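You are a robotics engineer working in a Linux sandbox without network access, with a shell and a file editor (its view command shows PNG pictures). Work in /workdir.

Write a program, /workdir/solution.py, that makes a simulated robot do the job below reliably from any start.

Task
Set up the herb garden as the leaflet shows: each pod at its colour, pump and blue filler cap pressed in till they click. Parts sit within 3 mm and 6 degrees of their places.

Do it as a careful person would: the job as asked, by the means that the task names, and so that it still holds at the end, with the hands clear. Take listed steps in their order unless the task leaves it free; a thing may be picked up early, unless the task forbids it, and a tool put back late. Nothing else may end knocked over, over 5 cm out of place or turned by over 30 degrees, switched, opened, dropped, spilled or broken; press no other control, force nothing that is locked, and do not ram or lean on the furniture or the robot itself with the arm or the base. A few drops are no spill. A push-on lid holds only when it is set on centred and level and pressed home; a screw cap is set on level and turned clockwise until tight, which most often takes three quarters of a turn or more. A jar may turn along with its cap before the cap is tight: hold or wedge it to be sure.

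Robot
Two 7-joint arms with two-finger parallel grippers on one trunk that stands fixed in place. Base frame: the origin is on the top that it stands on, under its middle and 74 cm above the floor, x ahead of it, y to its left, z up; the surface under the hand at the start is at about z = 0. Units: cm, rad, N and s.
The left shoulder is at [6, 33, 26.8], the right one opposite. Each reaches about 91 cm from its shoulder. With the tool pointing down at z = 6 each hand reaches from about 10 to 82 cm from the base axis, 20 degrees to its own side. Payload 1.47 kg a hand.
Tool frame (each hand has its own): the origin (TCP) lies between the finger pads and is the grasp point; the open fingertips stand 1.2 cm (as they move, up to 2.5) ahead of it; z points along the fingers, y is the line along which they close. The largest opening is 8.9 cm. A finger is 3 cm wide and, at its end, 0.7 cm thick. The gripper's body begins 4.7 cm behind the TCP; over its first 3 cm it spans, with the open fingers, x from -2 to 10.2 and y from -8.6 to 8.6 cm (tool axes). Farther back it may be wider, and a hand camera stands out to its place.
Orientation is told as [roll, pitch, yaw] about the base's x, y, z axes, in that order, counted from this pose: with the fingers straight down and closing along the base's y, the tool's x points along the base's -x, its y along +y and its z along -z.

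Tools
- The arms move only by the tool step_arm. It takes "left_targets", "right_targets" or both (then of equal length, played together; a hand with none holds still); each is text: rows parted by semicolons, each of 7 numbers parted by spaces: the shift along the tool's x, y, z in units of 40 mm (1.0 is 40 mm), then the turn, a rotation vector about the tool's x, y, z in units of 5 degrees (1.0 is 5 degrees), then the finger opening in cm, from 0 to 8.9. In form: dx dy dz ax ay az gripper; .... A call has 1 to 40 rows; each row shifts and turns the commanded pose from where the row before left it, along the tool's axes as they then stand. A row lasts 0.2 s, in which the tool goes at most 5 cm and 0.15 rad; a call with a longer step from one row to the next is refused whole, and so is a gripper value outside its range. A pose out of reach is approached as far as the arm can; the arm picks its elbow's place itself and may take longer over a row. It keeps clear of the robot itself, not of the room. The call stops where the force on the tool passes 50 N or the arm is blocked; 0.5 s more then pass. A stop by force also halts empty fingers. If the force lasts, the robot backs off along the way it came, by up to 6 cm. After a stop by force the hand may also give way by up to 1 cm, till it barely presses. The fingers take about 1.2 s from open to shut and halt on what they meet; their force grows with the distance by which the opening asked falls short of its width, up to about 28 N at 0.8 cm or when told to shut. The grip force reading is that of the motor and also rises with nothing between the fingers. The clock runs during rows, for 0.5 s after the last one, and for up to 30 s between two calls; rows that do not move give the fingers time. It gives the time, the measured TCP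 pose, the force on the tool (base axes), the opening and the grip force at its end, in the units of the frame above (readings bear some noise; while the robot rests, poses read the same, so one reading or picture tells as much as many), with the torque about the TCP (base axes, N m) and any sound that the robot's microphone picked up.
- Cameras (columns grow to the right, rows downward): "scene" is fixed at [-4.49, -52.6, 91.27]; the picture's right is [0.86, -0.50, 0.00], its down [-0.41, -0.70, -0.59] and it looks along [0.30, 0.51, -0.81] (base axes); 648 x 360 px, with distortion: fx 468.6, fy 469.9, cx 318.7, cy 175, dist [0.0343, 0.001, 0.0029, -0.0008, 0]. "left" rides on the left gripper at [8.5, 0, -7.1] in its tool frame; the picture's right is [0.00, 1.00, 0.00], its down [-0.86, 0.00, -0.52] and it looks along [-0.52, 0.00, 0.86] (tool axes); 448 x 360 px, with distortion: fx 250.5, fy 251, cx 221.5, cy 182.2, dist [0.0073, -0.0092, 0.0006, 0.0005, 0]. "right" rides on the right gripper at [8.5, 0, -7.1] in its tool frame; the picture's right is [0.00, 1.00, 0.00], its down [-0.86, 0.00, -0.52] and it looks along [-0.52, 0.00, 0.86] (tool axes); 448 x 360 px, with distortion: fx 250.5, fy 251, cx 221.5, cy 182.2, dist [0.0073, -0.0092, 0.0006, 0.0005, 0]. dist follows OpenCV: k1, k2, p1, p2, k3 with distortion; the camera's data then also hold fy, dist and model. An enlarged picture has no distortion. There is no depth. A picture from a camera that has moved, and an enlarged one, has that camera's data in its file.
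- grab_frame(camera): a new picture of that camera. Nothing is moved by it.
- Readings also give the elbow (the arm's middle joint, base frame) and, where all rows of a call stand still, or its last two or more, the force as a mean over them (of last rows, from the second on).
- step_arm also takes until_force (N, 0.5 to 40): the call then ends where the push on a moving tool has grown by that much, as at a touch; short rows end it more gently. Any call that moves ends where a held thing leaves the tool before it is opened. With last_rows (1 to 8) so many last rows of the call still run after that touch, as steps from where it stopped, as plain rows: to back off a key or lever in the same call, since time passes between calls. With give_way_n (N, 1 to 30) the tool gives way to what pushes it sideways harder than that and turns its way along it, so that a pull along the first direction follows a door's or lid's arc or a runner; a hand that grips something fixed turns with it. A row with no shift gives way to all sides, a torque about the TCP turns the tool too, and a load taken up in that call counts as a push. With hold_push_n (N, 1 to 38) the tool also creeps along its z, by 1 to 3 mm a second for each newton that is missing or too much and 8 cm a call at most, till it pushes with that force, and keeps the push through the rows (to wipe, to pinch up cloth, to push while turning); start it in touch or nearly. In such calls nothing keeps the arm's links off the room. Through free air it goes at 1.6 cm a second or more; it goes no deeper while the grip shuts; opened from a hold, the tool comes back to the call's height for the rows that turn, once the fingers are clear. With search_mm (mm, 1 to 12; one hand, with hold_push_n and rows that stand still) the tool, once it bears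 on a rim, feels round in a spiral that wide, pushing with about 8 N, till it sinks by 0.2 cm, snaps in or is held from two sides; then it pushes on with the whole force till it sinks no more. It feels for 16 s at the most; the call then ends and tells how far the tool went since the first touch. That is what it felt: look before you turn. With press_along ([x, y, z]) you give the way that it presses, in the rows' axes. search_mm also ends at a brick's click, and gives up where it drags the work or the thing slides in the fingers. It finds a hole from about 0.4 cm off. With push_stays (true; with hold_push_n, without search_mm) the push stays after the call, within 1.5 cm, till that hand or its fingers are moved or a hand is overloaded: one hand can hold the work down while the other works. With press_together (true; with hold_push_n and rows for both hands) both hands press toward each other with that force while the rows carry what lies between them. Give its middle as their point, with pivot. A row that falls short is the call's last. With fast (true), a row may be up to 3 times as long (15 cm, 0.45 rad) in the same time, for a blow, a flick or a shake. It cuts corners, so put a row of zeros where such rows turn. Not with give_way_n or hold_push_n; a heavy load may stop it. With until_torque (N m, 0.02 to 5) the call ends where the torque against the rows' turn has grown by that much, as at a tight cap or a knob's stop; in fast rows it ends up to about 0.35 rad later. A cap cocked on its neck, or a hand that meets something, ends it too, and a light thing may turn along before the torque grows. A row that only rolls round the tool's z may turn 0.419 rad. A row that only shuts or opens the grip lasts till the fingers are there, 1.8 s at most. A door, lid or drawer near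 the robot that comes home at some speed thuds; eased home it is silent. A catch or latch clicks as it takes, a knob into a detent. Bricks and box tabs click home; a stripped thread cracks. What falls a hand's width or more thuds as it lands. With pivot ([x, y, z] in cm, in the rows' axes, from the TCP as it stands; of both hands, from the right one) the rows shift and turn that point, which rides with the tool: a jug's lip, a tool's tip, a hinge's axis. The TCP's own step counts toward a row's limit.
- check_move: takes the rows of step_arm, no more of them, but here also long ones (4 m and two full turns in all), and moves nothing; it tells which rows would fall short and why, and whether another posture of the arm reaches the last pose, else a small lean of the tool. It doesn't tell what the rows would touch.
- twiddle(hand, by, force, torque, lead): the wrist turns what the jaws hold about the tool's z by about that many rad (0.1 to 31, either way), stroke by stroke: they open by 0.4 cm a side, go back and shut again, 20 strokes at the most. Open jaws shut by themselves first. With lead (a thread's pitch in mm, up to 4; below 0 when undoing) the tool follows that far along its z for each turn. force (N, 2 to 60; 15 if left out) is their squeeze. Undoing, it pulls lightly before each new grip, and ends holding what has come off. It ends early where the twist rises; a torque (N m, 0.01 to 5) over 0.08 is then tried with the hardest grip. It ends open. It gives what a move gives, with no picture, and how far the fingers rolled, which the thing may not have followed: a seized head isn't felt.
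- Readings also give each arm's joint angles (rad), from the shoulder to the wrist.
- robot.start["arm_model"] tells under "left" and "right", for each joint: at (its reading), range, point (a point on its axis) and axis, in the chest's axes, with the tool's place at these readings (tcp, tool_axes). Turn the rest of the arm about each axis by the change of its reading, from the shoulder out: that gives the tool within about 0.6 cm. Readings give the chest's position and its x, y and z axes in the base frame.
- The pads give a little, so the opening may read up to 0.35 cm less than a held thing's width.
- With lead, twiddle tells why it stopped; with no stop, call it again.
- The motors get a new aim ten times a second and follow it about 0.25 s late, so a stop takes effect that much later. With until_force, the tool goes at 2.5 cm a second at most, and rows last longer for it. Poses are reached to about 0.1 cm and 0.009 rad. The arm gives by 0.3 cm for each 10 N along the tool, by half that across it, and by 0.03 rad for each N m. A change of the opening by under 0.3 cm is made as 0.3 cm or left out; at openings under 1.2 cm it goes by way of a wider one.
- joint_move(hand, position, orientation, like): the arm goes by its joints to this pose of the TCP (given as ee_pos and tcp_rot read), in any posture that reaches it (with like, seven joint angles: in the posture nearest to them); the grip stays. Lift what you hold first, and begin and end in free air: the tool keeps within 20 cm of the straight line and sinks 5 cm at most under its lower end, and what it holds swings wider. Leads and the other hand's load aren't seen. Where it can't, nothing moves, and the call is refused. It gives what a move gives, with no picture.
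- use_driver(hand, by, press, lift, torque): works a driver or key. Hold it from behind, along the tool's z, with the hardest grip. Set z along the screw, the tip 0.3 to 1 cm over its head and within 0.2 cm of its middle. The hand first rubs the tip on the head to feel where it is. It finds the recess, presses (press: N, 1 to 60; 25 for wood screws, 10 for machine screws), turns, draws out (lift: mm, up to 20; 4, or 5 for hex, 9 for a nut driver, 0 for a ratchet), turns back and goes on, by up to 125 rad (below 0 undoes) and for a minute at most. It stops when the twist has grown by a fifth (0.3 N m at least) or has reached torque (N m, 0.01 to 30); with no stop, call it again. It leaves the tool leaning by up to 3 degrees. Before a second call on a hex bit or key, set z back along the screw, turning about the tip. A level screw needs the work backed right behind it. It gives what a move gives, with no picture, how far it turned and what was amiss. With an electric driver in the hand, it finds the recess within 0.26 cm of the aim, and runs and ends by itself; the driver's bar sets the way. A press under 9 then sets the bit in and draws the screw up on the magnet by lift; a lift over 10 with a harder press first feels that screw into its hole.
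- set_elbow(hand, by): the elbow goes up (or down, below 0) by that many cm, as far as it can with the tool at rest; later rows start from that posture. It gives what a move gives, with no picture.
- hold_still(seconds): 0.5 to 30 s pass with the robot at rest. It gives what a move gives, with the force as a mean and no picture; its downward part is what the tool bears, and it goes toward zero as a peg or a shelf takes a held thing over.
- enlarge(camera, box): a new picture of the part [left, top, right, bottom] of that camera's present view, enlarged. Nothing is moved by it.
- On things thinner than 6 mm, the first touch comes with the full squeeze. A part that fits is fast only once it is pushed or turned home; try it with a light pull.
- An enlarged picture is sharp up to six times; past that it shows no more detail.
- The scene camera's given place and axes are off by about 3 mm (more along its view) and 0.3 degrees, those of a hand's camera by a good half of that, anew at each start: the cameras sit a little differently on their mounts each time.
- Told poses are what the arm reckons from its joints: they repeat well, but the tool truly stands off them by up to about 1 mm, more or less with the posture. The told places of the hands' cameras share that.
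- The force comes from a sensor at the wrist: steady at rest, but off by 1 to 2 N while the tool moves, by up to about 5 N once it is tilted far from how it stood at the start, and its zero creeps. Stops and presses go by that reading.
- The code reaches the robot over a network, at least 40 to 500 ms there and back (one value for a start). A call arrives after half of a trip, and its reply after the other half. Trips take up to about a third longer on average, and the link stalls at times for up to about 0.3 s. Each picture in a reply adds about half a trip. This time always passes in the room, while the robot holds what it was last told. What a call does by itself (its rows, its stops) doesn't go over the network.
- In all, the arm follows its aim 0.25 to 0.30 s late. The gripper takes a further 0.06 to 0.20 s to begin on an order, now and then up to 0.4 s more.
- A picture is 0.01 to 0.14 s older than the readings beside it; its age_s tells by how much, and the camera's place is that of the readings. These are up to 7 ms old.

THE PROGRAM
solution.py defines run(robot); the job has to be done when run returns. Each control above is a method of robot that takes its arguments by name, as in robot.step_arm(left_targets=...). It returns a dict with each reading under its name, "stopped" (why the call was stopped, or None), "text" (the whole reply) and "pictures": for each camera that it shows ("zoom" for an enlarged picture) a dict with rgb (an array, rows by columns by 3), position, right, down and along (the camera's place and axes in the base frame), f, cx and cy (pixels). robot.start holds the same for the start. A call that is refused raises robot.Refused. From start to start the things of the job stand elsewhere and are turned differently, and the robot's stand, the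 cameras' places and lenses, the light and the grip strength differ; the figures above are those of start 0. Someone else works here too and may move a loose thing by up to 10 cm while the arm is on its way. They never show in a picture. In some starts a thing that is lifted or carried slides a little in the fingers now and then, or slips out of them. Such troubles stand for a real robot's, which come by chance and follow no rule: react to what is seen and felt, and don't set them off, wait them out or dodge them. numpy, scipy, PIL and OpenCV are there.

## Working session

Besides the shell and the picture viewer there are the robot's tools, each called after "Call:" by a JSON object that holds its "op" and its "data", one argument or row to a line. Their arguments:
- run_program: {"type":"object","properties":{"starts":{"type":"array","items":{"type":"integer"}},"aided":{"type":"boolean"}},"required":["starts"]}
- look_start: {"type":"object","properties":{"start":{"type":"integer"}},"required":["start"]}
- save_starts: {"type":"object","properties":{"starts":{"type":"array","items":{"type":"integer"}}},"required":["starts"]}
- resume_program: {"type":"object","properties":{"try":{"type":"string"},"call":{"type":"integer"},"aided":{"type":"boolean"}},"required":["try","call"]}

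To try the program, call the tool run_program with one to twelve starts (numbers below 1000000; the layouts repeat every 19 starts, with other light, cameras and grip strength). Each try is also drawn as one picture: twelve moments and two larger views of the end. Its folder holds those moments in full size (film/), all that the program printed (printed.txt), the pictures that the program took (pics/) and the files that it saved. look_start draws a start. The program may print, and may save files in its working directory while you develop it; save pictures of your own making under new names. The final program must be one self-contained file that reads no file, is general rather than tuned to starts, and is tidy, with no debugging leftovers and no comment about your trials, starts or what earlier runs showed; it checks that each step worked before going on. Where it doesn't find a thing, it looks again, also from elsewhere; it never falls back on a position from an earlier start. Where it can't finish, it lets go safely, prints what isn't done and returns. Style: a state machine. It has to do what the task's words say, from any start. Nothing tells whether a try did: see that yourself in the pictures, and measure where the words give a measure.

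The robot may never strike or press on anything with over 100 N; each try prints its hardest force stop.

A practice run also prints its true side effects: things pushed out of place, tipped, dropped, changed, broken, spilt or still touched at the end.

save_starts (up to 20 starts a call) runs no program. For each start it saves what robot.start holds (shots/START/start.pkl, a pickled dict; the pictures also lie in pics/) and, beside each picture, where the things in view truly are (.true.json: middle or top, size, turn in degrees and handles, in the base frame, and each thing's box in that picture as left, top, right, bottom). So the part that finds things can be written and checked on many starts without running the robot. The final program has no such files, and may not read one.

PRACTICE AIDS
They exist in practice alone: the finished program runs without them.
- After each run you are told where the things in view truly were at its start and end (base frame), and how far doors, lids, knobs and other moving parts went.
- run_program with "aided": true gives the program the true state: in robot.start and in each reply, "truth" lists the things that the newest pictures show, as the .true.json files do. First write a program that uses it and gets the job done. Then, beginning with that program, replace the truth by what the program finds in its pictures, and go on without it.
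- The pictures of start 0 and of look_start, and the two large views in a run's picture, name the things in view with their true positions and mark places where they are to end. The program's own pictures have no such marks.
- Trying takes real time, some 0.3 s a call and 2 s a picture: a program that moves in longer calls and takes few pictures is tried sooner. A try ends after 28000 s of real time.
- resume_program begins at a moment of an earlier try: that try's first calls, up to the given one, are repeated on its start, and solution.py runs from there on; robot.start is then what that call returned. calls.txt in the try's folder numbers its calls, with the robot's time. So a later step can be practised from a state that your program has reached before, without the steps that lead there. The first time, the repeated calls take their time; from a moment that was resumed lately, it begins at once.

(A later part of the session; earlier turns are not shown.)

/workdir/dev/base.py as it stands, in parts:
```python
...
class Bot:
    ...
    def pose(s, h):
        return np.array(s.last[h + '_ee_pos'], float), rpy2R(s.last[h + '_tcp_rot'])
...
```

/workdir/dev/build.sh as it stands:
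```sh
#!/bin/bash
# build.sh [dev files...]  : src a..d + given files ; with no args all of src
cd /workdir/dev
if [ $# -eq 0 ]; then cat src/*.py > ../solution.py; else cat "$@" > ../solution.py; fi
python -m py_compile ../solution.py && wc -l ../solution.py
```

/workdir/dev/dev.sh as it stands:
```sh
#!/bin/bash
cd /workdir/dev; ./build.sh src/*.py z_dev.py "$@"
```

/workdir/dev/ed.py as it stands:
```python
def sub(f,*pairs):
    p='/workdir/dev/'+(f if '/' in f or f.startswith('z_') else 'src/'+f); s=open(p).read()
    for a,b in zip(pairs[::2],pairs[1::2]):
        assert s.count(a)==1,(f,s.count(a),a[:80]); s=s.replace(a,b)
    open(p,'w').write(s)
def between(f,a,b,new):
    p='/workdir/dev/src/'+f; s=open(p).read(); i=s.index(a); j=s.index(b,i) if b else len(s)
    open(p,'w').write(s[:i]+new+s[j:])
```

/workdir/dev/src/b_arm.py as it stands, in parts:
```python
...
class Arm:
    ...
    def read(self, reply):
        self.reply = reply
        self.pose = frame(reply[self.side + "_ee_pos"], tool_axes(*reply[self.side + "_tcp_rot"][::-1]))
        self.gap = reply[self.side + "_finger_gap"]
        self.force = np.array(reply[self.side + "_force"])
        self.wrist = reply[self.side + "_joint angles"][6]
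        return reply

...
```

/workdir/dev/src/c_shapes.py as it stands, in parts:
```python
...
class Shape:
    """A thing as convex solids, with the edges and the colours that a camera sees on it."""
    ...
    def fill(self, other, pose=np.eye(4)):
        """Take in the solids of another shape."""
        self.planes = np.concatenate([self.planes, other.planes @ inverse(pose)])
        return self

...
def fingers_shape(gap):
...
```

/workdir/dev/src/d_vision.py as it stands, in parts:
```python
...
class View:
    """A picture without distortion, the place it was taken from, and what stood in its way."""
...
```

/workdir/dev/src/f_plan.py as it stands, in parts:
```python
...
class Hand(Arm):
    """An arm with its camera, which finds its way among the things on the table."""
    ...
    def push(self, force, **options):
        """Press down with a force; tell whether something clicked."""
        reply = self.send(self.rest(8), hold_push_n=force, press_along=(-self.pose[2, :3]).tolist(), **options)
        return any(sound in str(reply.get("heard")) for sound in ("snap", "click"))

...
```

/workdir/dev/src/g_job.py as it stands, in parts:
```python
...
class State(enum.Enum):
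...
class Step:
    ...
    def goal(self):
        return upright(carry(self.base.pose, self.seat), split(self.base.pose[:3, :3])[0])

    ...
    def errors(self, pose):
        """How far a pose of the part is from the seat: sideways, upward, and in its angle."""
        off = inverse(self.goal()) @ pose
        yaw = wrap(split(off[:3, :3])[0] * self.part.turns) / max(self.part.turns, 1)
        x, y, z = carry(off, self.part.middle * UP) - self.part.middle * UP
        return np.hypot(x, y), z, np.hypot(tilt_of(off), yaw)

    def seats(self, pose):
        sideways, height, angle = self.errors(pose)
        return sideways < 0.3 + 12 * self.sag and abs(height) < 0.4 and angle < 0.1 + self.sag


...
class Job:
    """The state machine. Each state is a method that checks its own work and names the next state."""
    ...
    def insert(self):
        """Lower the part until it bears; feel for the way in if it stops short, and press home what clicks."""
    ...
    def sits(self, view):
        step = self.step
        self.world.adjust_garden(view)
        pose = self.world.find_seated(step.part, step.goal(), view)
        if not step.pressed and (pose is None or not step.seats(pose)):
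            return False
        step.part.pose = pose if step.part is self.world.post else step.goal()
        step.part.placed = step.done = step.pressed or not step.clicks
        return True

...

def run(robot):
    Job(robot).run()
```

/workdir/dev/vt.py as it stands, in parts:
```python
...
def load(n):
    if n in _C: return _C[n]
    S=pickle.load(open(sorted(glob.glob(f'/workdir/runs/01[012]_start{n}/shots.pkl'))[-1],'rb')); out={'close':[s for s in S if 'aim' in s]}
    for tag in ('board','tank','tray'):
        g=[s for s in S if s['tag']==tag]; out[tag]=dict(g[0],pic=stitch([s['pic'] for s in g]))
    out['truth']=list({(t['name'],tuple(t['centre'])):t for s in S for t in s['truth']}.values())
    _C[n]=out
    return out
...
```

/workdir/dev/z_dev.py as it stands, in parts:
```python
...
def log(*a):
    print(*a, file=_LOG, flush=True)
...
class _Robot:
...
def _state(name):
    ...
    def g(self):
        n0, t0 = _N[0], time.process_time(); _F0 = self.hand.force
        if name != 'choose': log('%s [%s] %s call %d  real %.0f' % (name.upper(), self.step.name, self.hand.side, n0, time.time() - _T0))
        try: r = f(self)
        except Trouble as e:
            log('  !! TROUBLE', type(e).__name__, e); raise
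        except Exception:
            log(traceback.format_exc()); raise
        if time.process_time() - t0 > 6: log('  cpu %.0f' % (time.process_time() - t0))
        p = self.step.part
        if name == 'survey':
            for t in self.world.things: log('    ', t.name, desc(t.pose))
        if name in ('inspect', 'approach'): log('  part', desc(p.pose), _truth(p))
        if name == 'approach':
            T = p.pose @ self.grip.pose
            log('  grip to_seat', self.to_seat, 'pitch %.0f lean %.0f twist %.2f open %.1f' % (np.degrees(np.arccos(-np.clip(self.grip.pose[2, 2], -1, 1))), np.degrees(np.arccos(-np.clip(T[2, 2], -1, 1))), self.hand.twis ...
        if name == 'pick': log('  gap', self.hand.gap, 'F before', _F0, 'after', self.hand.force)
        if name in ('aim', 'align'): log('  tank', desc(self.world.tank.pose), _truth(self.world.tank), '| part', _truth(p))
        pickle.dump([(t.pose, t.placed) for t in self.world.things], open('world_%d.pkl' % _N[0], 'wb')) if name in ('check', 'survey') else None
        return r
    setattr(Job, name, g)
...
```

```bash
cd /workdir/dev; cat > /tmp/e2.py <<'EOF'
import sys; sys.path.insert(0,'/workdir/dev')
from ed import *
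sub('g_job.py','''        if not step.pressed and (pose is None or not step.seats(pose)):
            return False
        step.part.pose = pose if step.part is self.world.post else step.goal()
''','''        if not (step.clicks and step.pressed) and (pose is None or not step.seats(pose)):
            return False
        step.part.pose = pose if step.part is self.world.post else step.goal()
''')
sub('z_dev.py',"        pickle.dump([(t.pose, t.placed) for t in self.world.things], open('world_%d.pkl' % _N[0], 'wb')) if name in ('check', 'survey') else None\n","",
"        if name != 'choose': log(","        if name == 'choose': _dump(self)\n        if name != 'choose': log(",
"""def run(robot):
    job = Job(_Robot(robot)); _JOB.append(job); job.run(); log(""","""_TA = ('pose', 'lost_at', 'not_at', 'failures', 'placed', 'upset'); _SA = ('failures', 'pressed', 'done')
def _dump(job):
    st = {k: v for k, v in job.robot.start.items() if k not in ('pictures', 'truth')}
    st['pictures'] = {c: {k: (v.shape if k == 'rgb' else v) for k, v in p.items()} for c, p in job.robot.start['pictures'].items()}
    pickle.dump(dict(start=st, things=[{a: getattr(t, a) for a in _TA} for t in job.world.things], steps=[{a: getattr(s, a) for a in _SA} for s in job.steps],
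                     hands={s: (h.eye.mount, h.eye.gains, h.opening) for s, h in job.hands.items()}, side=job.hand.side, step=job.steps.index(job.step),
                     overviews=[(getattr(v, 'folder', None), v.n) for v in job.world.overviews], n=_N[:2]), open('job_%d.pkl' % _N[0], 'wb'))
def _resume(robot):
    import os
    path = open('/workdir/dev/resume.txt').read().strip(); d = pickle.load(open(path, 'rb')); r = _Robot(robot); r.start = d['start']
    for p in r.start['pictures'].values(): p['rgb'] = np.zeros(p['rgb'], np.uint8)
    job = Job(r); _JOB.append(job); _N[:2] = d['n']; reply = r.hold_still(seconds=0.5)
    for t, a in zip(job.world.things + job.steps, d['things'] + d['steps']): t.__dict__.update(a)
    for s, h in job.hands.items(): h.eye.mount, h.eye.gains, h.opening = d['hands'][s]; h.read(reply)
    job.hand, job.step = job.hands[d['side']], job.steps[d['step']]
    for folder, n in d['overviews']:
        folder = folder or os.path.dirname(path); m = pickle.load(open('%s/v%03d.pkl' % (folder, n), 'rb'))
        v = View(cv2.imread('%s/v%03d.jpg' % (folder, n))[..., ::-1].copy(), m['camera'], m['focal'], m['centre'], Shape().fill(fingers_shape(round(m['gap'], 1)), m['tool']))
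        v.n, v.folder = n, folder; job.world.overviews.append(v)
    survey = job.survey
    def first():
        del job.survey; return State.CHOOSE
    job.survey = first
    return job
def run(robot):
    if robot.start.get('clock', 1) > 0.5: job = _resume(robot)
    else: job = Job(_Robot(robot)); _JOB.append(job)
    job.run(); log(""")
EOF
python /tmp/e2.py
cat > z_press.py <<'EOF'


_lg2 = Hand.let_go
def let_go2(self):
    job = _JOB[0]
    if job.step.part in (job.world.post, job.world.hood) and job.step.errors(job.step.part.pose)[0] < 1:
        log('  TEST PRESS before', self.pose[:3, 3]); self.push(30); log('  TEST PRESS after', self.pose[:3, 3])
    return _lg2(self)
Hand.let_go = let_go2
EOF
./dev.sh z_press.py
```

```text
1815 ../solution.py
```

Call:
{"op": "run_program", "data": {
  "starts": [0,1,2,3],
  "aided": true
}}

```text
start 0: the program ran to its end; ended at 720 s after 443 calls; force stops 0; side effects: none; picture: runs/015_start0/film.png
truly, at the start (base frame, cm): herb garden tank middle [25.1, 4.2, 3.6], turned 179.0 degrees; garden deck middle [39.5, 34.4, 2.8], turned -93.0 degrees; green basil pod middle [34.6, -13.9, 3.1], turned -93.0 degrees; seeded peat cone middle [24.6, -13.7, 3.1], turned 148.0 degrees; sprouting dome middle [14.6, -10.9, 2.0], turned -147.0 degrees; purple thyme pod middle [34.3, -19.5, 3.1], turned -93.0 degrees; seeded peat cone middle [24.3, -19.2, 3.1], turned -101.0 degrees; yellow chives pod middle [34.0, -25.1, 3.1], turned -93.0 degrees; seeded peat cone middle [29.2, -19.2, 3.1], turned 42.0 degrees; sprouting dome middle [19.0, -24.2, 2.3], turned -93.0 degrees; red chilli pod middle [33.7, -30.7, 3.1], turned -93.0 degrees; seeded peat cone middle [26.2, -30.2, 3.1], turned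 -93.0 degrees; sprouting dome middle [18.7, -29.8, 2.3], turned -93.0 degrees; lamp post middle [28.6, 27.0, 8.0], turned -93.0 degrees; grow lamp hood middle [24.4, 35.3, 3.0], turned -93.0 degrees; garden pump middle [29.5, 43.0, 3.4], turned -93.0 degrees
truly, at the end (base frame, cm): herb garden tank middle [25.1, 4.1, 3.6], turned 179.0 degrees; garden deck middle [25.2, 5.4, 8.2], turned 179.0 degrees; green basil pod middle [34.0, 6.8, 7.0], turned -98.0 degrees; seeded peat cone middle [16.6, 7.2, 7.6], turned 141.0 degrees; sprouting dome middle [33.9, 6.8, 10.0], turned -149.0 degrees; purple thyme pod middle [28.1, 6.9, 7.0], turned -108.0 degrees; seeded peat cone middle [33.9, 6.7, 7.6], turned -99.0 degrees; sprouting dome middle [28.2, 7.0, 10.0], turned 109.0 degrees; yellow chives pod middle [22.3, 7.1, 7.0], turned -18.0 degrees; seeded peat cone middle [22.3, 7.1, 7.6], turned 65.0 degrees; sprouting dome middle [16.5, 7.2, 10.0], turned -46.0 degrees; red chilli pod middle [16.5, 7.2, 7.0], turned -127.0 degrees; sprouting dome middle [22.3, 7.2, 10.0], turned -12.0 degrees; lamp post middle [25.0, -0.7, 12.0], turned 179.0 degrees; grow lamp hood middle [25.1, 3.9, 18.0], turned 179.0 degrees; garden pump middle [25.1, 3.5, 3.3], turned 179.0 degrees
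post on the tank: the left hand did not get through (out of reach)
hood on the post: the left hand did not get through (out of reach)
The herb garden is set up.

start 1: the program ran to its end; ended at 710 s after 435 calls; force stops 0; side effects: none; picture: runs/015_start1/film.png
truly, at the start (base frame, cm): herb garden tank middle [25.8, 15.7, 3.6], turned 34.0 degrees; garden deck middle [37.6, 46.4, 2.8], turned -85.0 degrees; green basil pod middle [39.7, -2.1, 3.1], turned -85.0 degrees; seeded peat cone middle [32.2, -2.7, 3.1], turned -85.0 degrees; sprouting dome middle [26.5, -1.0, 2.3], turned -176.0 degrees; purple thyme pod middle [40.1, -7.7, 3.1], turned -85.0 degrees; seeded peat cone middle [32.7, -8.3, 3.1], turned -85.0 degrees; sprouting dome middle [42.8, -25.1, 2.3], turned 7.0 degrees; yellow chives pod middle [40.6, -13.2, 3.1], turned -85.0 degrees; seeded peat cone middle [27.3, -13.8, 3.1], turned -129.0 degrees; sprouting dome middle [20.7, -12.6, 2.1], turned 120.0 degrees; red chilli pod middle [41.1, -18.8, 3.1], turned -85.0 degrees; seeded peat cone middle [33.6, -19.5, 3.1], turned -85.0 degrees; sprouting dome middle [26.1, -20.1, 2.3], turned -85.0 degrees; lamp post middle [27.8, 37.6, 8.0], turned -85.0 degrees; grow lamp hood middle [22.6, 45.1, 3.0], turned -85.0 degrees
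truly, at the end (base frame, cm): herb garden tank middle [26.0, 15.8, 3.6], turned 34.0 degrees; garden deck middle [26.7, 14.8, 8.2], turned 34.0 degrees; green basil pod middle [20.4, 8.7, 7.0], turned -86.0 degrees; sprouting dome middle [30.0, 15.2, 10.0], turned 179.0 degrees; purple thyme pod middle [25.2, 12.0, 7.0], turned -75.0 degrees; seeded peat cone middle [34.8, 18.6, 7.6], turned -80.0 degrees; sprouting dome middle [20.4, 8.7, 10.0], turned 63.0 degrees; yellow chives pod middle [30.0, 15.2, 7.0], turned -7.0 degrees; seeded peat cone middle [25.1, 11.9, 7.6], turned -93.0 degrees; sprouting dome middle [25.2, 12.0, 10.0], turned 179.0 degrees; red chilli pod middle [34.7, 18.5, 7.0], turned -96.0 degrees; seeded peat cone middle [20.3, 8.7, 7.6], turned -61.0 degrees; sprouting dome middle [34.7, 18.5, 10.0], turned -32.0 degrees; lamp post middle [23.3, 19.8, 12.0], turned -146.0 degrees; grow lamp hood middle [25.8, 15.9, 18.0], turned 34.0 degrees; blue filler cap middle [32.3, 22.0, 8.1], turned -161.0 degrees
cap on the deck: the right hand did not get through (out of reach)
The herb garden is set up.

start 2: the program ran to its end; ended at 246 s after 325 calls; force stops 0; side effects: none; picture: runs/015_start2/film.png
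truly, at the start (base frame, cm): herb garden tank middle [27.5, 6.2, 3.6], turned -172.0 degrees; garden deck middle [46.9, 34.6, 2.7], turned -20.0 degrees; green basil pod middle [35.9, -16.7, 3.1], turned -93.0 degrees; seeded peat cone middle [28.4, -16.2, 3.1], turned -93.0 degrees; sprouting dome middle [18.6, -15.2, 2.3], turned -113.0 degrees; purple thyme pod middle [35.6, -22.3, 3.1], turned -93.0 degrees; seeded peat cone middle [30.7, -20.5, 3.1], turned 18.0 degrees; sprouting dome middle [34.9, -40.2, 2.3], turned -81.0 degrees; yellow chives pod middle [35.3, -27.8, 3.1], turned -93.0 degrees; seeded peat cone middle [25.5, -28.2, 3.1], turned -36.0 degrees; sprouting dome middle [14.7, -39.9, 1.9], turned -41.0 degrees; red chilli pod middle [35.0, -33.4, 3.1], turned -93.0 degrees; seeded peat cone middle [27.5, -33.0, 3.1], turned -93.0 degrees; sprouting dome middle [20.5, -26.5, 2.3], turned -20.0 degrees; lamp post middle [30.3, 23.5, 8.0], turned -97.0 degrees; grow lamp hood middle [26.6, 32.0, 3.0], turned -97.0 degrees
truly, at the end (base frame, cm): herb garden tank middle [27.5, 6.2, 3.6], turned -172.0 degrees; garden deck middle [46.9, 34.6, 2.7], turned -20.0 degrees; green basil pod middle [35.9, -16.7, 3.1], turned -93.0 degrees; seeded peat cone middle [28.4, -16.2, 3.1], turned -93.0 degrees; sprouting dome middle [18.6, -15.2, 2.3], turned -113.0 degrees; purple thyme pod middle [35.6, -22.3, 3.1], turned -93.0 degrees; seeded peat cone middle [30.7, -20.5, 3.1], turned 18.0 degrees; sprouting dome middle [34.9, -40.2, 2.3], turned -81.0 degrees; yellow chives pod middle [35.3, -27.8, 3.1], turned -93.0 degrees; seeded peat cone middle [25.5, -28.2, 3.1], turned -36.0 degrees; sprouting dome middle [14.7, -39.9, 1.9], turned -41.0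 degrees; red chilli pod middle [35.0, -33.4, 3.1], turned -93.0 degrees; seeded peat cone middle [27.5, -33.0, 3.1], turned -93.0 degrees; sprouting dome middle [20.5, -26.5, 2.3], turned -20.0 degrees; lamp post middle [30.3, 23.5, 8.0], turned -97.0 degrees; grow lamp hood middle [26.6, 32.0, 3.0], turned -97.0 degrees
pump on the tank: the pump slipped out of the fingers
Not done: pump on the tank; deck on the tank; green pod on the deck; purple pod on the deck; yellow pod on the deck; red pod on the deck; cone on the green pod; cone on the purple pod; cone on the yellow pod; cone on the red pod; dome on the green pod; dome on the purple pod; dome on the yellow pod; dome on the red pod; cap on the deck; post on the tank; hood on the post

start 3: the program ran to its end; ended at 1051 s after 586 calls; force stops 0; side effects: none; picture: runs/015_start3/film.png
truly, at the start (base frame, cm): herb garden tank middle [32.9, 4.0, 3.6], turned -150.0 degrees; garden deck middle [47.9, 39.6, 2.6], turned 3.0 degrees; green basil pod middle [40.8, -14.7, 3.1], turned -88.0 degrees; seeded peat cone middle [33.3, -14.9, 3.1], turned -88.0 degrees; sprouting dome middle [20.5, -13.0, 1.9], turned -52.0 degrees; purple thyme pod middle [40.9, -20.3, 3.1], turned -88.0 degrees; seeded peat cone middle [30.7, -20.4, 3.1], turned 113.0 degrees; sprouting dome middle [27.2, -14.1, 2.3], turned -17.0 degrees; yellow chives pod middle [41.1, -25.9, 3.1], turned -88.0 degrees; seeded peat cone middle [33.6, -26.1, 3.1], turned -88.0 degrees; sprouting dome middle [27.6, -31.5, 2.3], turned -111.0 degrees; red chilli pod middle [41.2, -31.5, 3.1], turned -88.0 degrees; seeded peat cone middle [33.7, -31.7, 3.1], turned -88.0 degrees; sprouting dome middle [35.9,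 -40.2, 2.0], turned 114.0 degrees; lamp post middle [32.5, 26.1, 8.0], turned -86.0 degrees; grow lamp hood middle [27.4, 33.8, 3.0], turned -86.0 degrees
truly, at the end (base frame, cm): herb garden tank middle [32.7, 4.2, 3.6], turned -152.0 degrees; garden deck middle [32.1, 5.2, 8.2], turned -152.0 degrees; green basil pod middle [39.1, 10.7, 7.0], turned -87.0 degrees; seeded peat cone middle [28.9, 5.2, 7.6], turned -93.0 degrees; sprouting dome middle [34.0, 8.0, 10.0], turned -137.0 degrees; purple thyme pod middle [33.9, 8.0, 7.0], turned -75.0 degrees; seeded peat cone middle [33.9, 8.1, 7.6], turned 126.0 degrees; sprouting dome middle [28.9, 5.2, 10.0], turned 7.0 degrees; yellow chives pod middle [28.9, 5.3, 7.0], turned -27.0 degrees; seeded peat cone middle [23.8, 2.6, 7.6], turned -100.0 degrees; sprouting dome middle [23.8, 2.5, 10.0], turned -68.0 degrees; red chilli pod middle [23.8, 2.6, 7.0], turned -130.0 degrees; sprouting dome middle [39.0, 10.7, 10.0], turned -160.0 degrees; lamp post middle [35.0, 0.0, 12.0], turned -152.0 degrees; grow lamp hood middle [32.9, 4.1, 18.0], turned -152.0 degrees; blue filler cap middle [25.7, -1.2, 8.1], turned -69.0 degrees
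deck on the tank: it does not sit right
post on the tank: the left hand did not get through (out of reach)
hood on the post: it does not go in
hood on the post: it does not go in
hood on the post: it does not go in
hood on the post: the left hand did not get through (out of reach)
The herb garden is set up.
```

```bash
cd /workdir/runs; for s in 0 1 3; do echo == $s; grep -n "END real\|TEST PRESS\|TROUBLE\|snap" 015_start$s/log.txt | cut -c1-220; done; echo == 2; tail -n +30 015_start2/log.txt | cut -c1-220 | head -120
```

```text
== 0
66:   #44 t85 {'hold_push_n': 28} [25.09  3.48  5.12] F[-5.4 12.9 25.1] gap 4.01  |  {'heard': 'snap'}
355:   #379 t596 {'hold_push_n': 28} [16.47  2.73 10.3 ] F[ -3.6 -13.3  28.7] gap 2.75  |  {'heard': 'snap'}
379:  TEST PRESS before [25.02 -0.77 15.9 ]
381:  TEST PRESS after [25.11 -1.26 15.74]
383:  !! TROUBLE Trouble the left hand did not get through (out of reach)
406:  TEST PRESS before [24.93 -1.12 20.88]
408:  TEST PRESS after [25.01 -1.63 20.73]
410:  !! TROUBLE Trouble the left hand did not get through (out of reach)
418:END real 1516 calls 443
== 1
67:   #46 t94 {'hold_push_n': 28} [25.44 16.16  4.98] F[-7.4  4.5 29.7] gap 4.0  |  {'heard': 'snap'}
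347:   #372 t603 {'hold_push_n': 28} [32.4  21.86 10.4 ] F[ -8.  -14.4  27.3] gap 2.75  |  {'heard': 'snap'}
349:  !! TROUBLE Trouble the right hand did not get through (out of reach)
377:  TEST PRESS before [23.   19.78 15.88]
379:  TEST PRESS after [23.11 19.57 15.82]
401:  TEST PRESS before [23.15 19.78 20.98]
403:  TEST PRESS after [23.32 19.55 20.97]
410:END real 1473 calls 435
== 3
130:   #119 t190 {'hold_push_n': 28} [33.21  3.47  4.58] F[-10.8   9.6  31.3] gap 4.0  |  {'heard': 'snap'}
155:  !! TROUBLE Trouble it does not sit right
435:   #472 t800 {'hold_push_n': 10, 'search_mm': 4} [26.08 -1.78 10.58] F[-0.2  0.7  0.5] gap 2.73 STOP | it sank and bears again, or is held from two sides; the comm {'the right tool went since the first touch': [-0.09
459:  TEST PRESS before [34.95 -0.32 15.96]
461:  TEST PRESS after [35.16 -0.74 15.84]
463:  !! TROUBLE Trouble the left hand did not get through (out of reach)
487:  !! TROUBLE Trouble it does not go in
497:  !! TROUBLE Trouble it does not go in
507:  !! TROUBLE Trouble it does not go in
530:  TEST PRESS before [35.08 -0.37 21.14]
532:  TEST PRESS after [35.39 -0.96 21.02]
534:  !! TROUBLE Trouble the left hand did not get through (out of reach)
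542:END real 2548 calls 586
== 2
     lamp board [33.51 31.06 -0.  ] y-96.4 t0.1
     green pod [ 35.79 -16.87   1.02] y5.4 t2.6
     purple pod [ 35.57 -22.29   1.05] y3.5 t1.8
     yellow pod [ 35.12 -27.89   1.09] y5.4 t0.6
     red pod [ 34.72 -33.3    0.92] y2.1 t3.0
     pod board [ 27.69 -26.8    0.  ] y-93.3 t0.0
     cap [ 26.69 -38.45  -0.33] y79.8 t44.1
     pump [27.25 49.2   1.42] y-15.0 t78.3
     post [30.11 23.42  0.97] y-96.7 t0.2
     cone [ 25.37 -28.32   0.95] y-0.9 t2.1
     cone [ 27.42 -32.89   0.92] y-0.5 t1.6
     cone [ 28.55 -15.79   0.97] y-2.3 t6.8
     cone [ 30.64 -20.     0.99] y-0.2 t6.4
     dome [ 34.99 -41.09  -0.95] y7.5 t5.4
     dome [ 14.62 -39.88  -0.04] y6.5 t11.1
     dome [ 18.44 -15.13   0.97] y-4.7 t1.5
     dome [ 20.4  -26.81   0.94] y-0.4 t7.6
INSPECT [pump on the tank] left call 19  real 77
  search v4 pump 0.83
  part [27.51 49.51  1.72] y-10.6 t87.2 
APPROACH [pump on the tank] left call 23  real 112
   #24 check: left hand would fall short: row 10, 11, 12 (row 10: joint 2, 4 at its end (1 is at the shoulder); short by 3.6 cm and 0.0 rad; ano
   #25 check: left hand would fall short: row 10, 11, 12 (row 10: joint 2, 4 at its end (1 is at the shoulder); short by 3.6 cm and 0.0 rad; ano
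   #26 check: left hand would fall short: row 10, 11, 12 (row 10: joint 2, 4 at its end (1 is at the shoulder); short by 3.7 cm and 0.0 rad; ano
   #27 check: left hand would fall short: row 10, 11, 12 (row 10: joint 2, 4 at its end (1 is at the shoulder); short by 3.7 cm and 0.0 rad; ano
   #28 check: left hand would fall short: row 10, 11, 12 (row 10: joint 2, 4 at its end (1 is at the shoulder); short by 3.4 cm and 0.0 rad; ano
   #29 check: left hand would fall short: row 10, 11, 12 (row 10: joint 2, 4 at its end (1 is at the shoulder); short by 3.4 cm and 0.0 rad; ano
   #30 check: left hand would fall short: row 10, 11, 12 (row 10: joint 2, 4 at its end (1 is at the shoulder); short by 3.5 cm and 0.0 rad; ano
   #31 check: left hand would fall short: row 10, 11, 12 (row 10: joint 2, 4 at its end (1 is at the shoulder); short by 3.5 cm and 0.0 rad; ano
   #32 check: left hand would fall short: row 10, 11, 12 (row 10: joint 2, 4 at its end (1 is at the shoulder); short by 3.6 cm and 0.0 rad; ano
   #33 check: left hand would fall short: row 10, 11, 12 (row 10: joint 2, 4 at its end (1 is at the shoulder); short by 3.6 cm and 0.0 rad; ano
   #34 check: left hand would fall short: row 10, 11, 12 (row 10: joint 2, 4 at its end (1 is at the shoulder); short by 3.8 cm and 0.0 rad; ano
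   #35 check: left hand would fall short: row 10, 11, 12 (row 10: joint 2, 4 at its end (1 is at the shoulder); short by 3.8 cm and 0.0 rad; ano
   #36 check: left hand would fall short: row 10, 11, 12 (row 10: joint 2, 4 at its end (1 is at the shoulder); short by 3.2 cm and 0.0 rad; ano
   #37 check: left hand would fall short: row 10, 11, 12 (row 10: joint 2, 4 at its end (1 is at the shoulder); short by 3.2 cm and 0.0 rad; ano
   #38 check: left hand would fall short: row 10, 11, 12 (row 10: joint 2, 4 at its end (1 is at the shoulder); short by 3.4 cm and 0.0 rad; ano
   #39 check: left hand would fall short: row 10, 11, 12 (row 10: joint 2, 4 at its end (1 is at the shoulder); short by 3.4 cm and 0.0 rad; ano
   #40 check: left hand would fall short: row 10, 11, 12 (row 10: joint 2, 4 at its end (1 is at the shoulder); short by 3.5 cm and 0.0 rad; ano
   #41 check: left hand would fall short: row 10, 11, 12 (row 10: joint 2, 4 at its end (1 is at the shoulder); short by 3.5 cm and 0.0 rad; ano
   #42 check: left hand would fall short: row 10, 11, 12 (row 10: joint 2, 4 at its end (1 is at the shoulder); short by 3.7 cm and 0.0 rad; ano
   #43 check: left hand would fall short: row 10, 11, 12 (row 10: joint 2, 4 at its end (1 is at the shoulder); short by 3.7 cm and 0.0 rad; ano
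   #44 check: left hand would fall short: row 10, 11, 12 (row 10: joint 2, 4 at its end (1 is at the shoulder); short by 3.6 cm and 0.0 rad; ano
   #45 check: left hand would fall short: row 10, 11, 12 (row 10: joint 2, 4 at its end (1 is at the shoulder); short by 3.6 cm and 0.0 rad; ano
   #46 check: left hand would fall short: row 6, 7, 8, 9, 10, 11, 12 (row 6: joint 4 at its end (1 is at the shoulder); short by 15.8 cm and 0.0
   #47 check: left hand would fall short: row 6, 7, 8, 9, 10, 11, 12 (row 6: the arm would meet the robot's body; short by 20.9 cm and 0.0 rad; 
   #48 check: left hand would fall short: row 6, 7, 8, 9, 10, 11, 12 (row 6: the arm would meet the robot's body; short by 16.1 cm and 0.0 rad; 
   #49 check: left hand would fall short: row 6, 7, 8, 9, 10, 11, 12 (row 6: the arm would meet the robot's body; short by 21.0 cm and 0.0 rad; 
   #50 check: left hand would fall short: row 6, 7, 8, 9, 10, 11, 12 (row 6: the arm would meet the robot's body; short by 16.3 cm and 0.0 rad; 
   #51 check: left hand would fall short: row 6, 7, 8, 9, 10, 11, 12 (row 6: the arm would meet the robot's body; short by 21.3 cm and 0.0 rad; 
   #52 check: left hand would fall short: row 10, 11, 12 (row 10: joint 2, 4 at its end (1 is at the shoulder); short by 4.2 cm and 0.0 rad; ano
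   #53 check: left hand would fall short: row 10, 11, 12 (row 10: joint 2, 4 at its end (1 is at the shoulder); short by 4.2 cm and 0.0 rad; ano
   #54 check: left hand would fall short: row 6, 7, 8, 9, 10, 11, 12 (row 6: joint 4 at its end (1 is at the shoulder); short by 15.8 cm and 0.0
   #55 check: left hand would fall short: row 6, 7, 8, 9, 10, 11, 12 (row 6: the arm would meet the robot's body; short by 20.9 cm and 0.0 rad; 
   #56 check: left hand would fall short: row 4, 5, 6 (row 4: joint 2, 4 at its end (1 is at the shoulder); short by 5.8 cm and 0.0 rad; another
   #57 check: left hand would fall short: row 4, 5, 6 (row 4: joint 2, 4 at its end (1 is at the shoulder); short by 5.8 cm and 0.0 rad; another
  confirm v5 pump True merit 0.76 [-0.02 -0.24 -0.28] [-5.4  3.   0. ] 
  part [27.47 49.32  1.55] y-11.1 t80.5 
  grip to_seat False pitch 75 lean 7 twist 0.73 open 5.6 [0.   0.   1.85]
PICK [pump on the tank] left call 60  real 151
  gap 4.1 F before [-0.3  0.1  0.1] after [-0.1  0.  -0.9]
SET_ASIDE [pump on the tank] left call 66  real 164
  in hand v6 True merit 0.42 [ 0.04 -0.02  0.06] [ 1.6  0.  -0.2]
   #70 t80 {'until_force': 5.0} [58.82 46.61  3.39] F[-0.2  0.3 -0.1] gap 4.06 STOP | the force on the tool changed by as much as was asked; the c {}
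  let go: errors [52.19 -1.77  1.66] F [-0.2  0.3 -0.1]
INSPECT [pump on the tank] left call 72  real 185
  search v7 pump 0.87
  part [59.99 49.46  1.52] y-21.4 t95.8 
APPROACH [pump on the tank] left call 75  real 190
  confirm v8 pump True merit 0.69 [-0.05 -0.08  0.09] [-4.   2.4  0.2] 
  part [59.96 49.43  1.56] y-22.3 t92.1 
  grip to_seat False pitch 45 lean 47 twist 1.26 open 5.6 [-0.7  -0.    2.15]
PICK [pump on the tank] left call 78  real 196
  gap 4.02 F before [-2.2  0.7 -0.1] after [-2.1  0.3 -1. ]
SET_ASIDE [pump on the tank] left call 84  real 210
   #86 t100 {} [58.61 46.13 16.43] F[-2.3  0.8  0.1] gap 0.7 STOP | the held thing left the tool; the commanded pose is now the  {'heard': 'thud'}
  !! TROUBLE Slipped the pump slipped out of the fingers
RECOVER [pump on the tank] left call 86  real 213
SURVEY [pump on the tank] left call 87  real 216
  search v9 pump 0.51
     tank [27.21  7.3  -0.  ] y-171.8 t0.1
     leaflet [47.84  1.89  0.01] y-3.5 t0.1
     deck [46.68 34.56  1.69] y-19.9 t4.5
     hood [30.74 31.46  1.47] y-96.2 t0.8
     lamp board [33.51 31.06 -0.  ] y-96.4 t0.1
     green pod [ 35.79 -16.87   1.02] y5.4 t2.6
     purple pod [ 35.57 -22.29   1.05] y3.5 t1.8
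     yellow pod [ 35.12 -27.89   1.09] y5.4 t0.6
     red pod [ 34.72 -33.3    0.92] y2.1 t3.0
     pod board [ 27.69 -26.8    0.  ] y-93.3 t0.0
     cap [ 26.69 -38.45  -0.33] y79.8 t44.1
     pump [57.5  38.79  1.98] y100.1 t88.0
     post [30.11 23.42  0.97] y-96.7 t0.2
     cone [ 25.37 -28.32   0.95] y-0.9 t2.1
     cone [ 27.42 -32.89   0.92] y-0.5 t1.6
     cone [ 28.55 -15.79   0.97] y-2.3 t6.8
     cone [ 30.64 -20.     0.99] y-0.2 t6.4
     dome [ 34.99 -41.09  -0.95] y7.5 t5.4
     dome [ 14.62 -39.88  -0.04] y6.5 t11.1
     dome [ 18.44 -15.13   0.97] y-4.7 t1.5
     dome [ 20.4  -26.81   0.94] y-0.4 t7.6
INSPECT [pump on the tank] left call 93  real 223
  search v10 pump 0.81
  part [57.46 38.67  1.5 ] y98.7 t95.0 
APPROACH [pump on the tank] left call 96  real 231
   #97 check: left hand would fall short: row 4, 5, 6, 7 (row 4: the arm is stretched; short by 1.4 cm and 0.244 rad; another posture of the arm
   #98 check: left hand would fall short: row 4, 5, 6, 7 (row 4: the arm is stretched; short by 1.4 cm and 0.244 rad; another posture of the arm
   #99 check: left hand would fall short: row 4, 5, 7 (row 4: the arm is stretched; short by 1.2 cm and 0.227 rad; another posture of the arm re
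   #100 check: left hand would fall short: row 4, 5, 7 (row 4: the arm is stretched; short by 1.2 cm and 0.227 rad; another posture of the arm re
   #101 check: left hand would fall short: row 4, 5, 7 (row 4: the arm is stretched; short by 1.3 cm and 0.227 rad; another posture of the arm re
   #102 check: left hand would fall short: row 4, 5, 7 (row 4: the arm is stretched; short by 1.3 cm and 0.227 rad; another posture of the arm re
   #103 check: left hand would fall short: row 4, 5, 6, 7 (row 4: the arm is stretched; short by 1.5 cm and 0.262 rad; another posture of the arm
   #104 check: left hand would fall short: row 4, 5, 6, 7 (row 4: the arm is stretched; short by 1.5 cm and 0.262 rad; another posture of the arm
   #105 check: left hand would fall short: row 4, 5, 6, 7 (row 4: the arm is stretched; short by 1.6 cm and 0.244 rad; another posture of the arm
   #106 check: left hand would fall short: row 4, 5, 6, 7 (row 4: the arm is stretched; short by 1.6 cm and 0.244 rad; another posture of the arm
   #107 check: left hand would fall short: row 4, 5, 7 (row 4: the arm is stretched; short by 1.3 cm and 0.244 rad; another posture of the arm re
   #108 check: left hand would fall short: row 4, 5, 7 (row 4: the arm is stretched; short by 1.3 cm and 0.244 rad; another posture of the arm re
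   #109 check: left hand would fall short: row 4, 5, 6, 7 (row 4: the arm is stretched; short by 1.5 cm and 0.244 rad; another posture of the arm
   #110 check: left hand would fall short: row 4, 5, 6, 7 (row 4: the arm is stretched; short by 1.5 cm and 0.244 rad; another posture of the arm
   #111 check: left hand would fall short: row 4, 5, 7 (row 4: the arm is stretched; short by 1.3 cm and 0.244 rad; another posture of the arm re
   #112 check: left hand would fall short: row 4, 5, 7 (row 4: the arm is stretched; short by 1.3 cm and 0.244 rad; another posture of the arm re
```

View /workdir/runs/015_start0/film.png

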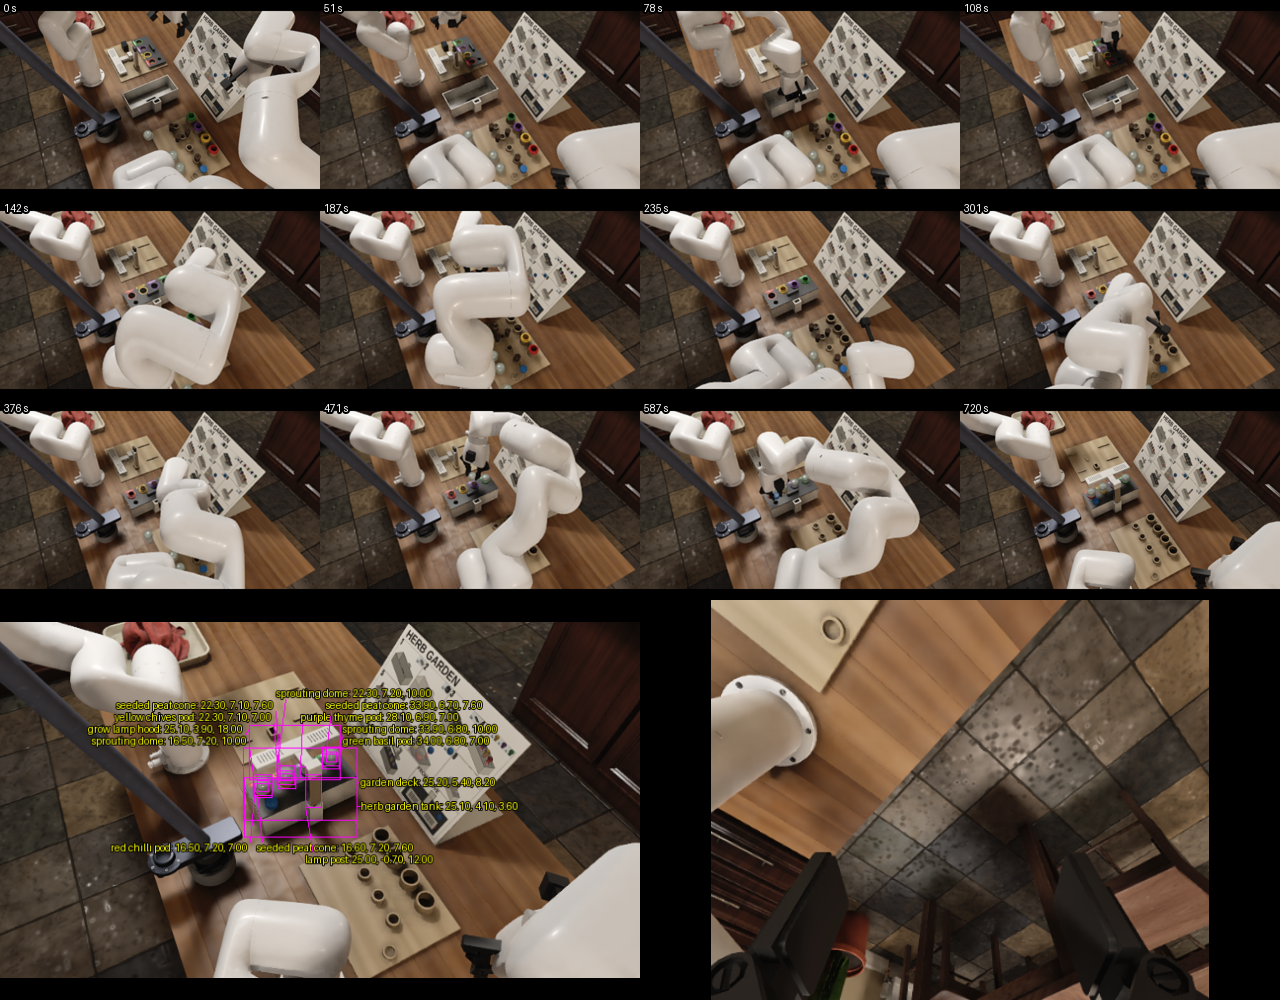

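```bash
cd /workdir/runs; sed -n '44,92p;335,420p' 015_start0/log.txt | cut -c1-200 | sed 's/| the force on the tool changed by as much.*//'
```

```text
     dome [ 16.52 -37.45   0.58] y-14.1 t17.3
     dome [ 18.3  -29.98   0.88] y137.0 t16.0
     dome [ 18.58 -24.24   0.65] y96.0 t12.7
INSPECT [pump on the tank] left call 19  real 82
  search v4 pump 0.83
  part [29.49 43.07  0.97] y86.6 t0.0  TRUE d[-0.01  0.07  0.17] yaw -93.0 tilt 0
APPROACH [pump on the tank] left call 23  real 119
  confirm v5 pump True merit 0.62 [ 0.03 -0.11 -0.05] [-0.  0.  0.]  TRUE d[ 0.02 -0.04  0.12] yaw -93.0 tilt 0
  part [29.48 42.98  0.85] y86.3 t0.0  TRUE d[-0.02 -0.02  0.05] yaw -93.0 tilt 0
  grip to_seat True pitch 0 lean 0 twist -0.47 open 5.6 [0.   0.   1.85]
PICK [pump on the tank] left call 26  real 126
  gap 4.01 F before [0.4 0.1 0.2] after [ 0.7  0.1 -0.3]
AIM [pump on the tank] left call 31  real 143
  follow v6 tank True merit 0.44 [ 0.04 -0.09  0.  ] [0. 0. 0.]
  in hand v7 True merit 0.45 [-0.02 -0.   -0.  ] [ 0.2 -0.2 -0. ]
  tank [25.04  5.3  -0.  ] y178.7 t0.0  TRUE d[-0.09 -0.1  -0.  ] yaw 179.0 tilt 0 | part  TRUE d[ 0.07 -1.63 -0.  ] yaw 179.0 tilt 0
ALIGN [pump on the tank] left call 37  real 159
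  in hand v8 True merit 0.42 [-0.09 -0.01  0.05] [-0.1 -0.5 -0. ]
  adjust v8 tank merit 0.26 [ 0.03 -0.03  0.  ] [-0. -0.  0.]  TRUE d[-0.06 -0.13 -0.  ] yaw 179.0 tilt 0
  tank [25.07  5.27 -0.  ] y178.7 t0.0  TRUE d[-0.06 -0.13 -0.  ] yaw 179.0 tilt 0 | part  TRUE d[-0.01  0.09  0.06] yaw 179.0 tilt 0
INSERT [pump on the tank] left call 39  real 169
   #43 t83 {'until_force': 5.0} [25.08  3.53  5.29] F[1.  3.4 2.7] gap 4.01 STOP 
   #44 t85 {'hold_push_n': 28} [25.09  3.48  5.12] F[-5.4 12.9 25.1] gap 4.01  |  {'heard': 'snap'}
  let go: errors [ 0.11 -0.08  0.  ] F [-5.4 12.9 25.1]
CHECK [pump on the tank] left call 46  real 187
  adjust v9 tank merit 0.37 [ 0.01 -0.04  0.  ] [ 0.  0. -0.]  TRUE d[-0.05 -0.08 -0.  ] yaw 179.0 tilt 0
  seated v9 merit 0.68  TRUE d[-0.01  0.05 -0.08] yaw 179.0 tilt 0
INSPECT [deck on the tank] left call 47  real 187
  search v10 deck 0.97
  part [39.47 34.24  1.68] y-93.4 t0.0  TRUE d[-0.03 -0.16 -0.07] yaw -93.0 tilt 0
APPROACH [deck on the tank] left call 50  real 194
  confirm v11 deck True merit 0.83 [0.07 0.18 0.04] [ 0.  -0.   0.1]  TRUE d[ 0.04  0.03 -0.03] yaw -93.0 tilt 0
  part [39.48 34.26  1.57] y-93.3 t0.0  TRUE d[-0.02 -0.14 -0.18] yaw -93.0 tilt 0
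  grip to_seat True pitch 0 lean 0 twist 1.48 open 2.8 [0.   0.   1.73]
PICK [deck on the tank] left call 53  real 207
  gap 1.2 F before [ 0.4 -0.1  0.4] after [ 0.6  0.2 -1. ]
AIM [deck on the tank] left call 58  real 221
  follow v12 tank True merit 0.51 [0.12 0.12 0.  ] [ 0.  -0.   0.2]
  in hand v13 True merit 0.81 [ 0.18 -0.01 -0.13] [ 0.2  0.1 -0.1]
  tank [25.19  5.34 -0.  ] y178.8 t0.0  TRUE d[ 0.07  0.04 -0.  ] yaw 179.0 tilt 0 | part  TRUE d[ 1.19 -8.91 -0.11] yaw 179.0 tilt 0
INSERT [deck on the tank] left call 64  real 237
   #68 t125 {'until_force': 5.0} [24.97  2.92 10.47] F[0.3 0.  1. ] gap 1.2 STOP 
  let go: errors [ 0.04 -0.09  0.  ] F [0.3 0.  1. ]
CHECK [deck on the tank] left call 70  real 254
  adjust v14 tank merit 0.48 [-0.01 -0.06  0.  ] [-0.  -0.  -0.1]  TRUE d[ 0.06 -0.02 -0.  ] yaw 179.0 tilt 0
  seated v14 merit 0.86  TRUE d[ 0.07  0.01 -0.04] yaw 179.0 tilt 0
  seats? [ 0.02 -0.02  0.01]
INSPECT [green pod on the deck] right call 72  real 264
  search v15 green pod 1.22
  seats? [ 0.06 -0.02  0.01]
INSPECT [cap on the deck] right call 357  real 1059
  search v76 cap 1.00
  part [ 26.23 -34.51   0.96] y-14.6 t0.0 
APPROACH [cap on the deck] right call 360  real 1067
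  confirm v77 cap True merit 0.72 [-0.06 -0.06 -0.16] [-0.   0.   3.4] 
  part [ 26.21 -34.51   0.7 ] y-14.6 t0.0 
  grip to_seat True pitch 0 lean 0 twist -1.71 open 4.4 [0.   0.   2.06]
PICK [cap on the deck] right call 363  real 1078
  gap 2.75 F before [ 0.4 -0.5  0.2] after [ 0.4 -0.4  0.4]
AIM [cap on the deck] right call 368  real 1095
  follow v78 deck True merit 0.81 [0.01 0.03 0.  ] [0.  0.  0.1]
  in hand v79 True merit 0.78 [-0.06 -0.01 -0.02] [-1. -3. -0.]
  tank [25.16  5.31 -0.  ] y178.8 t0.0  TRUE d[ 0.04  0.01 -0.  ] yaw 179.0 tilt 0 | part 
ALIGN [cap on the deck] right call 374  real 1121
  in hand v80 True merit 0.84 [-0.03  0.02 -0.  ] [-0.5 -1.1 -0.1]
  adjust v80 deck merit 0.58 [0.01 0.06 0.  ] [ 0.  0. -0.]  TRUE d[ 0.05  0.07 -0.  ] yaw 179.0 tilt 0
  tank [25.17  5.37 -0.  ] y178.8 t0.0  TRUE d[ 0.05  0.07 -0.  ] yaw 179.0 tilt 0 | part 
INSERT [cap on the deck] right call 376  real 1126
   #378 t594 {'until_force': 5.0} [16.48  2.65 10.56] F[ 0.5 -0.9  1.8] gap 2.75 STOP 
   #379 t596 {'hold_push_n': 28} [16.47  2.73 10.3 ] F[ -3.6 -13.3  28.7] gap 2.75  |  {'heard': 'snap'}
  let go: errors [ 0.05 -0.13  0.  ] F [ -3.6 -13.3  28.7]
CHECK [cap on the deck] right call 381  real 1192
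  adjust v81 deck merit 0.97 [-0.02  0.04  0.  ] [ 0.   0.  -0.1]  TRUE d[ 0.03  0.1  -0.  ] yaw 179.0 tilt 0
  seated v81 merit 0.86 
INSPECT [post on the tank] left call 383  real 1205
  search v82 post 0.62
  part [28.06 26.68  1.04] y-93.3 t2.6  TRUE d[-0.27 -0.15  0.23] yaw -93.0 tilt 0
APPROACH [post on the tank] left call 386  real 1213
  confirm v83 post True merit 0.62 [0.53 0.5  0.01] [ 1.4 -2.1  0.8]  TRUE d[-0.    0.18  0.24] yaw -93.0 tilt 0
  part [28.56 26.99  0.72] y-93.5 t0.0  TRUE d[-0.04 -0.01 -0.08] yaw -93.0 tilt 0
  grip to_seat True pitch 0 lean 0 twist 1.77 open 3.4 [0.   0.   1.35]
PICK [post on the tank] left call 389  real 1230
  gap 1.81 F before [0.6 0.  0.6] after [ 0.3  0.1 -0.3]
AIM [post on the tank] left call 394  real 1246
  follow v84 deck True merit 0.51 [ 0.03 -0.11  0.  ] [0. 0. 0.]
  in hand v85 True merit 0.36 [ 0.15  0.   -0.01] [-0.2  0.4  0.3]
  tank [25.19  5.3  -0.  ] y178.8 t0.0  TRUE d[ 0.06 -0.01 -0.  ] yaw 179.0 tilt 0 | part  TRUE d[ 1.56 -0.05 -0.17] yaw 179.0 tilt 0
ALIGN [post on the tank] left call 400  real 1264
  in hand v86 True merit 0.34 [ 0.05 -0.04 -0.04] [0.4 0.4 0.4]
  adjust v86 deck merit 0.43 [ 0.01 -0.    0.  ] [ 0.  0. -0.]  TRUE d[ 0.07 -0.01 -0.  ] yaw 179.0 tilt 0
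  tank [25.19  5.29 -0.  ] y178.8 t0.0  TRUE d[ 0.07 -0.01 -0.  ] yaw 179.0 tilt 0 | part  TRUE d[ 0.01  0.02 -0.04] yaw 179.0 tilt 0
INSERT [post on the tank] left call 404  real 1275
   #408 t644 {'until_force': 5.0} [25.02 -0.77 15.9 ] F[-0.2  0.2  1. ] gap 1.81 STOP 
  TEST PRESS before [25.02 -0.77 15.9 ]
   #409 t647 {'hold_push_n': 30} [25.11 -1.26 15.74] F[-6.9  3.6 29.2] gap 1.84  |  
  TEST PRESS after [25.11 -1.26 15.74]
  let go: errors [ 0.39 -0.21  0.01] F [-6.9  3.6 29.2]
  !! TROUBLE Trouble the left hand did not get through (out of reach)
RECOVER [post on the tank] left call 411  real 1328
INSPECT [post on the tank] right call 412  real 1345
  adjust v87 deck merit 0.82 [-0.03  0.05  0.  ] [ 0.   0.  -0.1]  TRUE d[ 0.03  0.04 -0.  ] yaw 179.0 tilt 0
  seated v87 merit 0.66  TRUE d[ 0.21 -0.36 -0.21] yaw 179.0 tilt 0
  seats? [0.23 0.   0.04]
  part [25.02 -1.36  4.8 ] y178.7 t2.1  TRUE d[ 0.01 -0.19 -0.  ] yaw 179.0 tilt 0
INSPECT [hood on the post] left call 416  real 1368
  search v88 hood 0.70
  part [28.68 34.9   1.13] y-93.4 t2.5  TRUE d[ 0.05 -0.13 -0.23] yaw -93.0 tilt 0
APPROACH [hood on the post] left call 419  real 1376
  confirm v89 hood True merit 0.85 [0.14 0.17 0.32] [ 0.2 -2.5  0.1]  TRUE d[ 0.12  0.02 -0.1 ] yaw -93.0 tilt 0
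  part [28.71 34.92  1.11] y-93.6 t1.6  TRUE d[ 0.06 -0.12 -0.32] yaw -93.0 tilt 0
  grip to_seat True pitch 0 lean 2 twist 1.43 open 3.8 [0.   0.   2.09]
PICK [hood on the post] left call 422  real 1391
  gap 2.2 F before [ 0.4 -0.3  0.6] after [ 0.5 -0.1 -0.7]
AIM [hood on the post] left call 427  real 1407
  follow v90 deck True merit 0.58 [ 0.01 -0.03  0.  ] [0.  0.  0.1]
  in hand v91 True merit 0.71 [ 0.03  0.03 -0.22] [-1.1 -0.5  0.6]
  seated v91 merit 0.61  TRUE d[ 0.03 -0.22 -0.  ] yaw 179.0 tilt 0
  tank [25.17  5.31 -0.  ] y178.8 t0.0  TRUE d[ 0.05  0.01 -0.  ] yaw 179.0 tilt 0 | part  TRUE d[ 1.62 -0.07 -0.07] yaw 179.0 tilt 2
INSERT [hood on the post] left call 433  real 1425
   #435 t702 {'until_force': 5.0} [24.93 -1.12 20.88] F[-0.2  0.1  1. ] gap 2.2 STOP 
  TEST PRESS before [24.93 -1.12 20.88]
   #436 t704 {'hold_push_n': 30} [25.01 -1.63 20.73] F[-5.7 -0.3 29.5] gap 2.2  |  
  TEST PRESS after [25.01 -1.63 20.73]
  let go: errors [ 0.64 -0.34  0.  ] F [-5.7 -0.3 29.5]
  !! TROUBLE Trouble the left hand did not get through (out of reach)
RECOVER [hood on the post] left call 438  real 1496
INSPECT [hood on the post] left call 439  real 1500
  adjust v92 deck merit 0.39 [ 0.07 -0.16  0.  ] [0.  0.  0.1]  TRUE d[ 0.12 -0.15 -0.  ] yaw 179.0 tilt 0
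  seated v92 merit 0.7  TRUE d[ 0.15 -1.2  -0.09] yaw 179.0 tilt 4
  seats? [0.54 0.25 0.06]
  part [25.14 -1.11 16.81] y178.5 t0.0  TRUE d[ 0.16 -0.71  0.26] yaw 179.0 tilt 4
FINISH [hood on the post] left call 442  real 1507
END real 1516 calls 443
```

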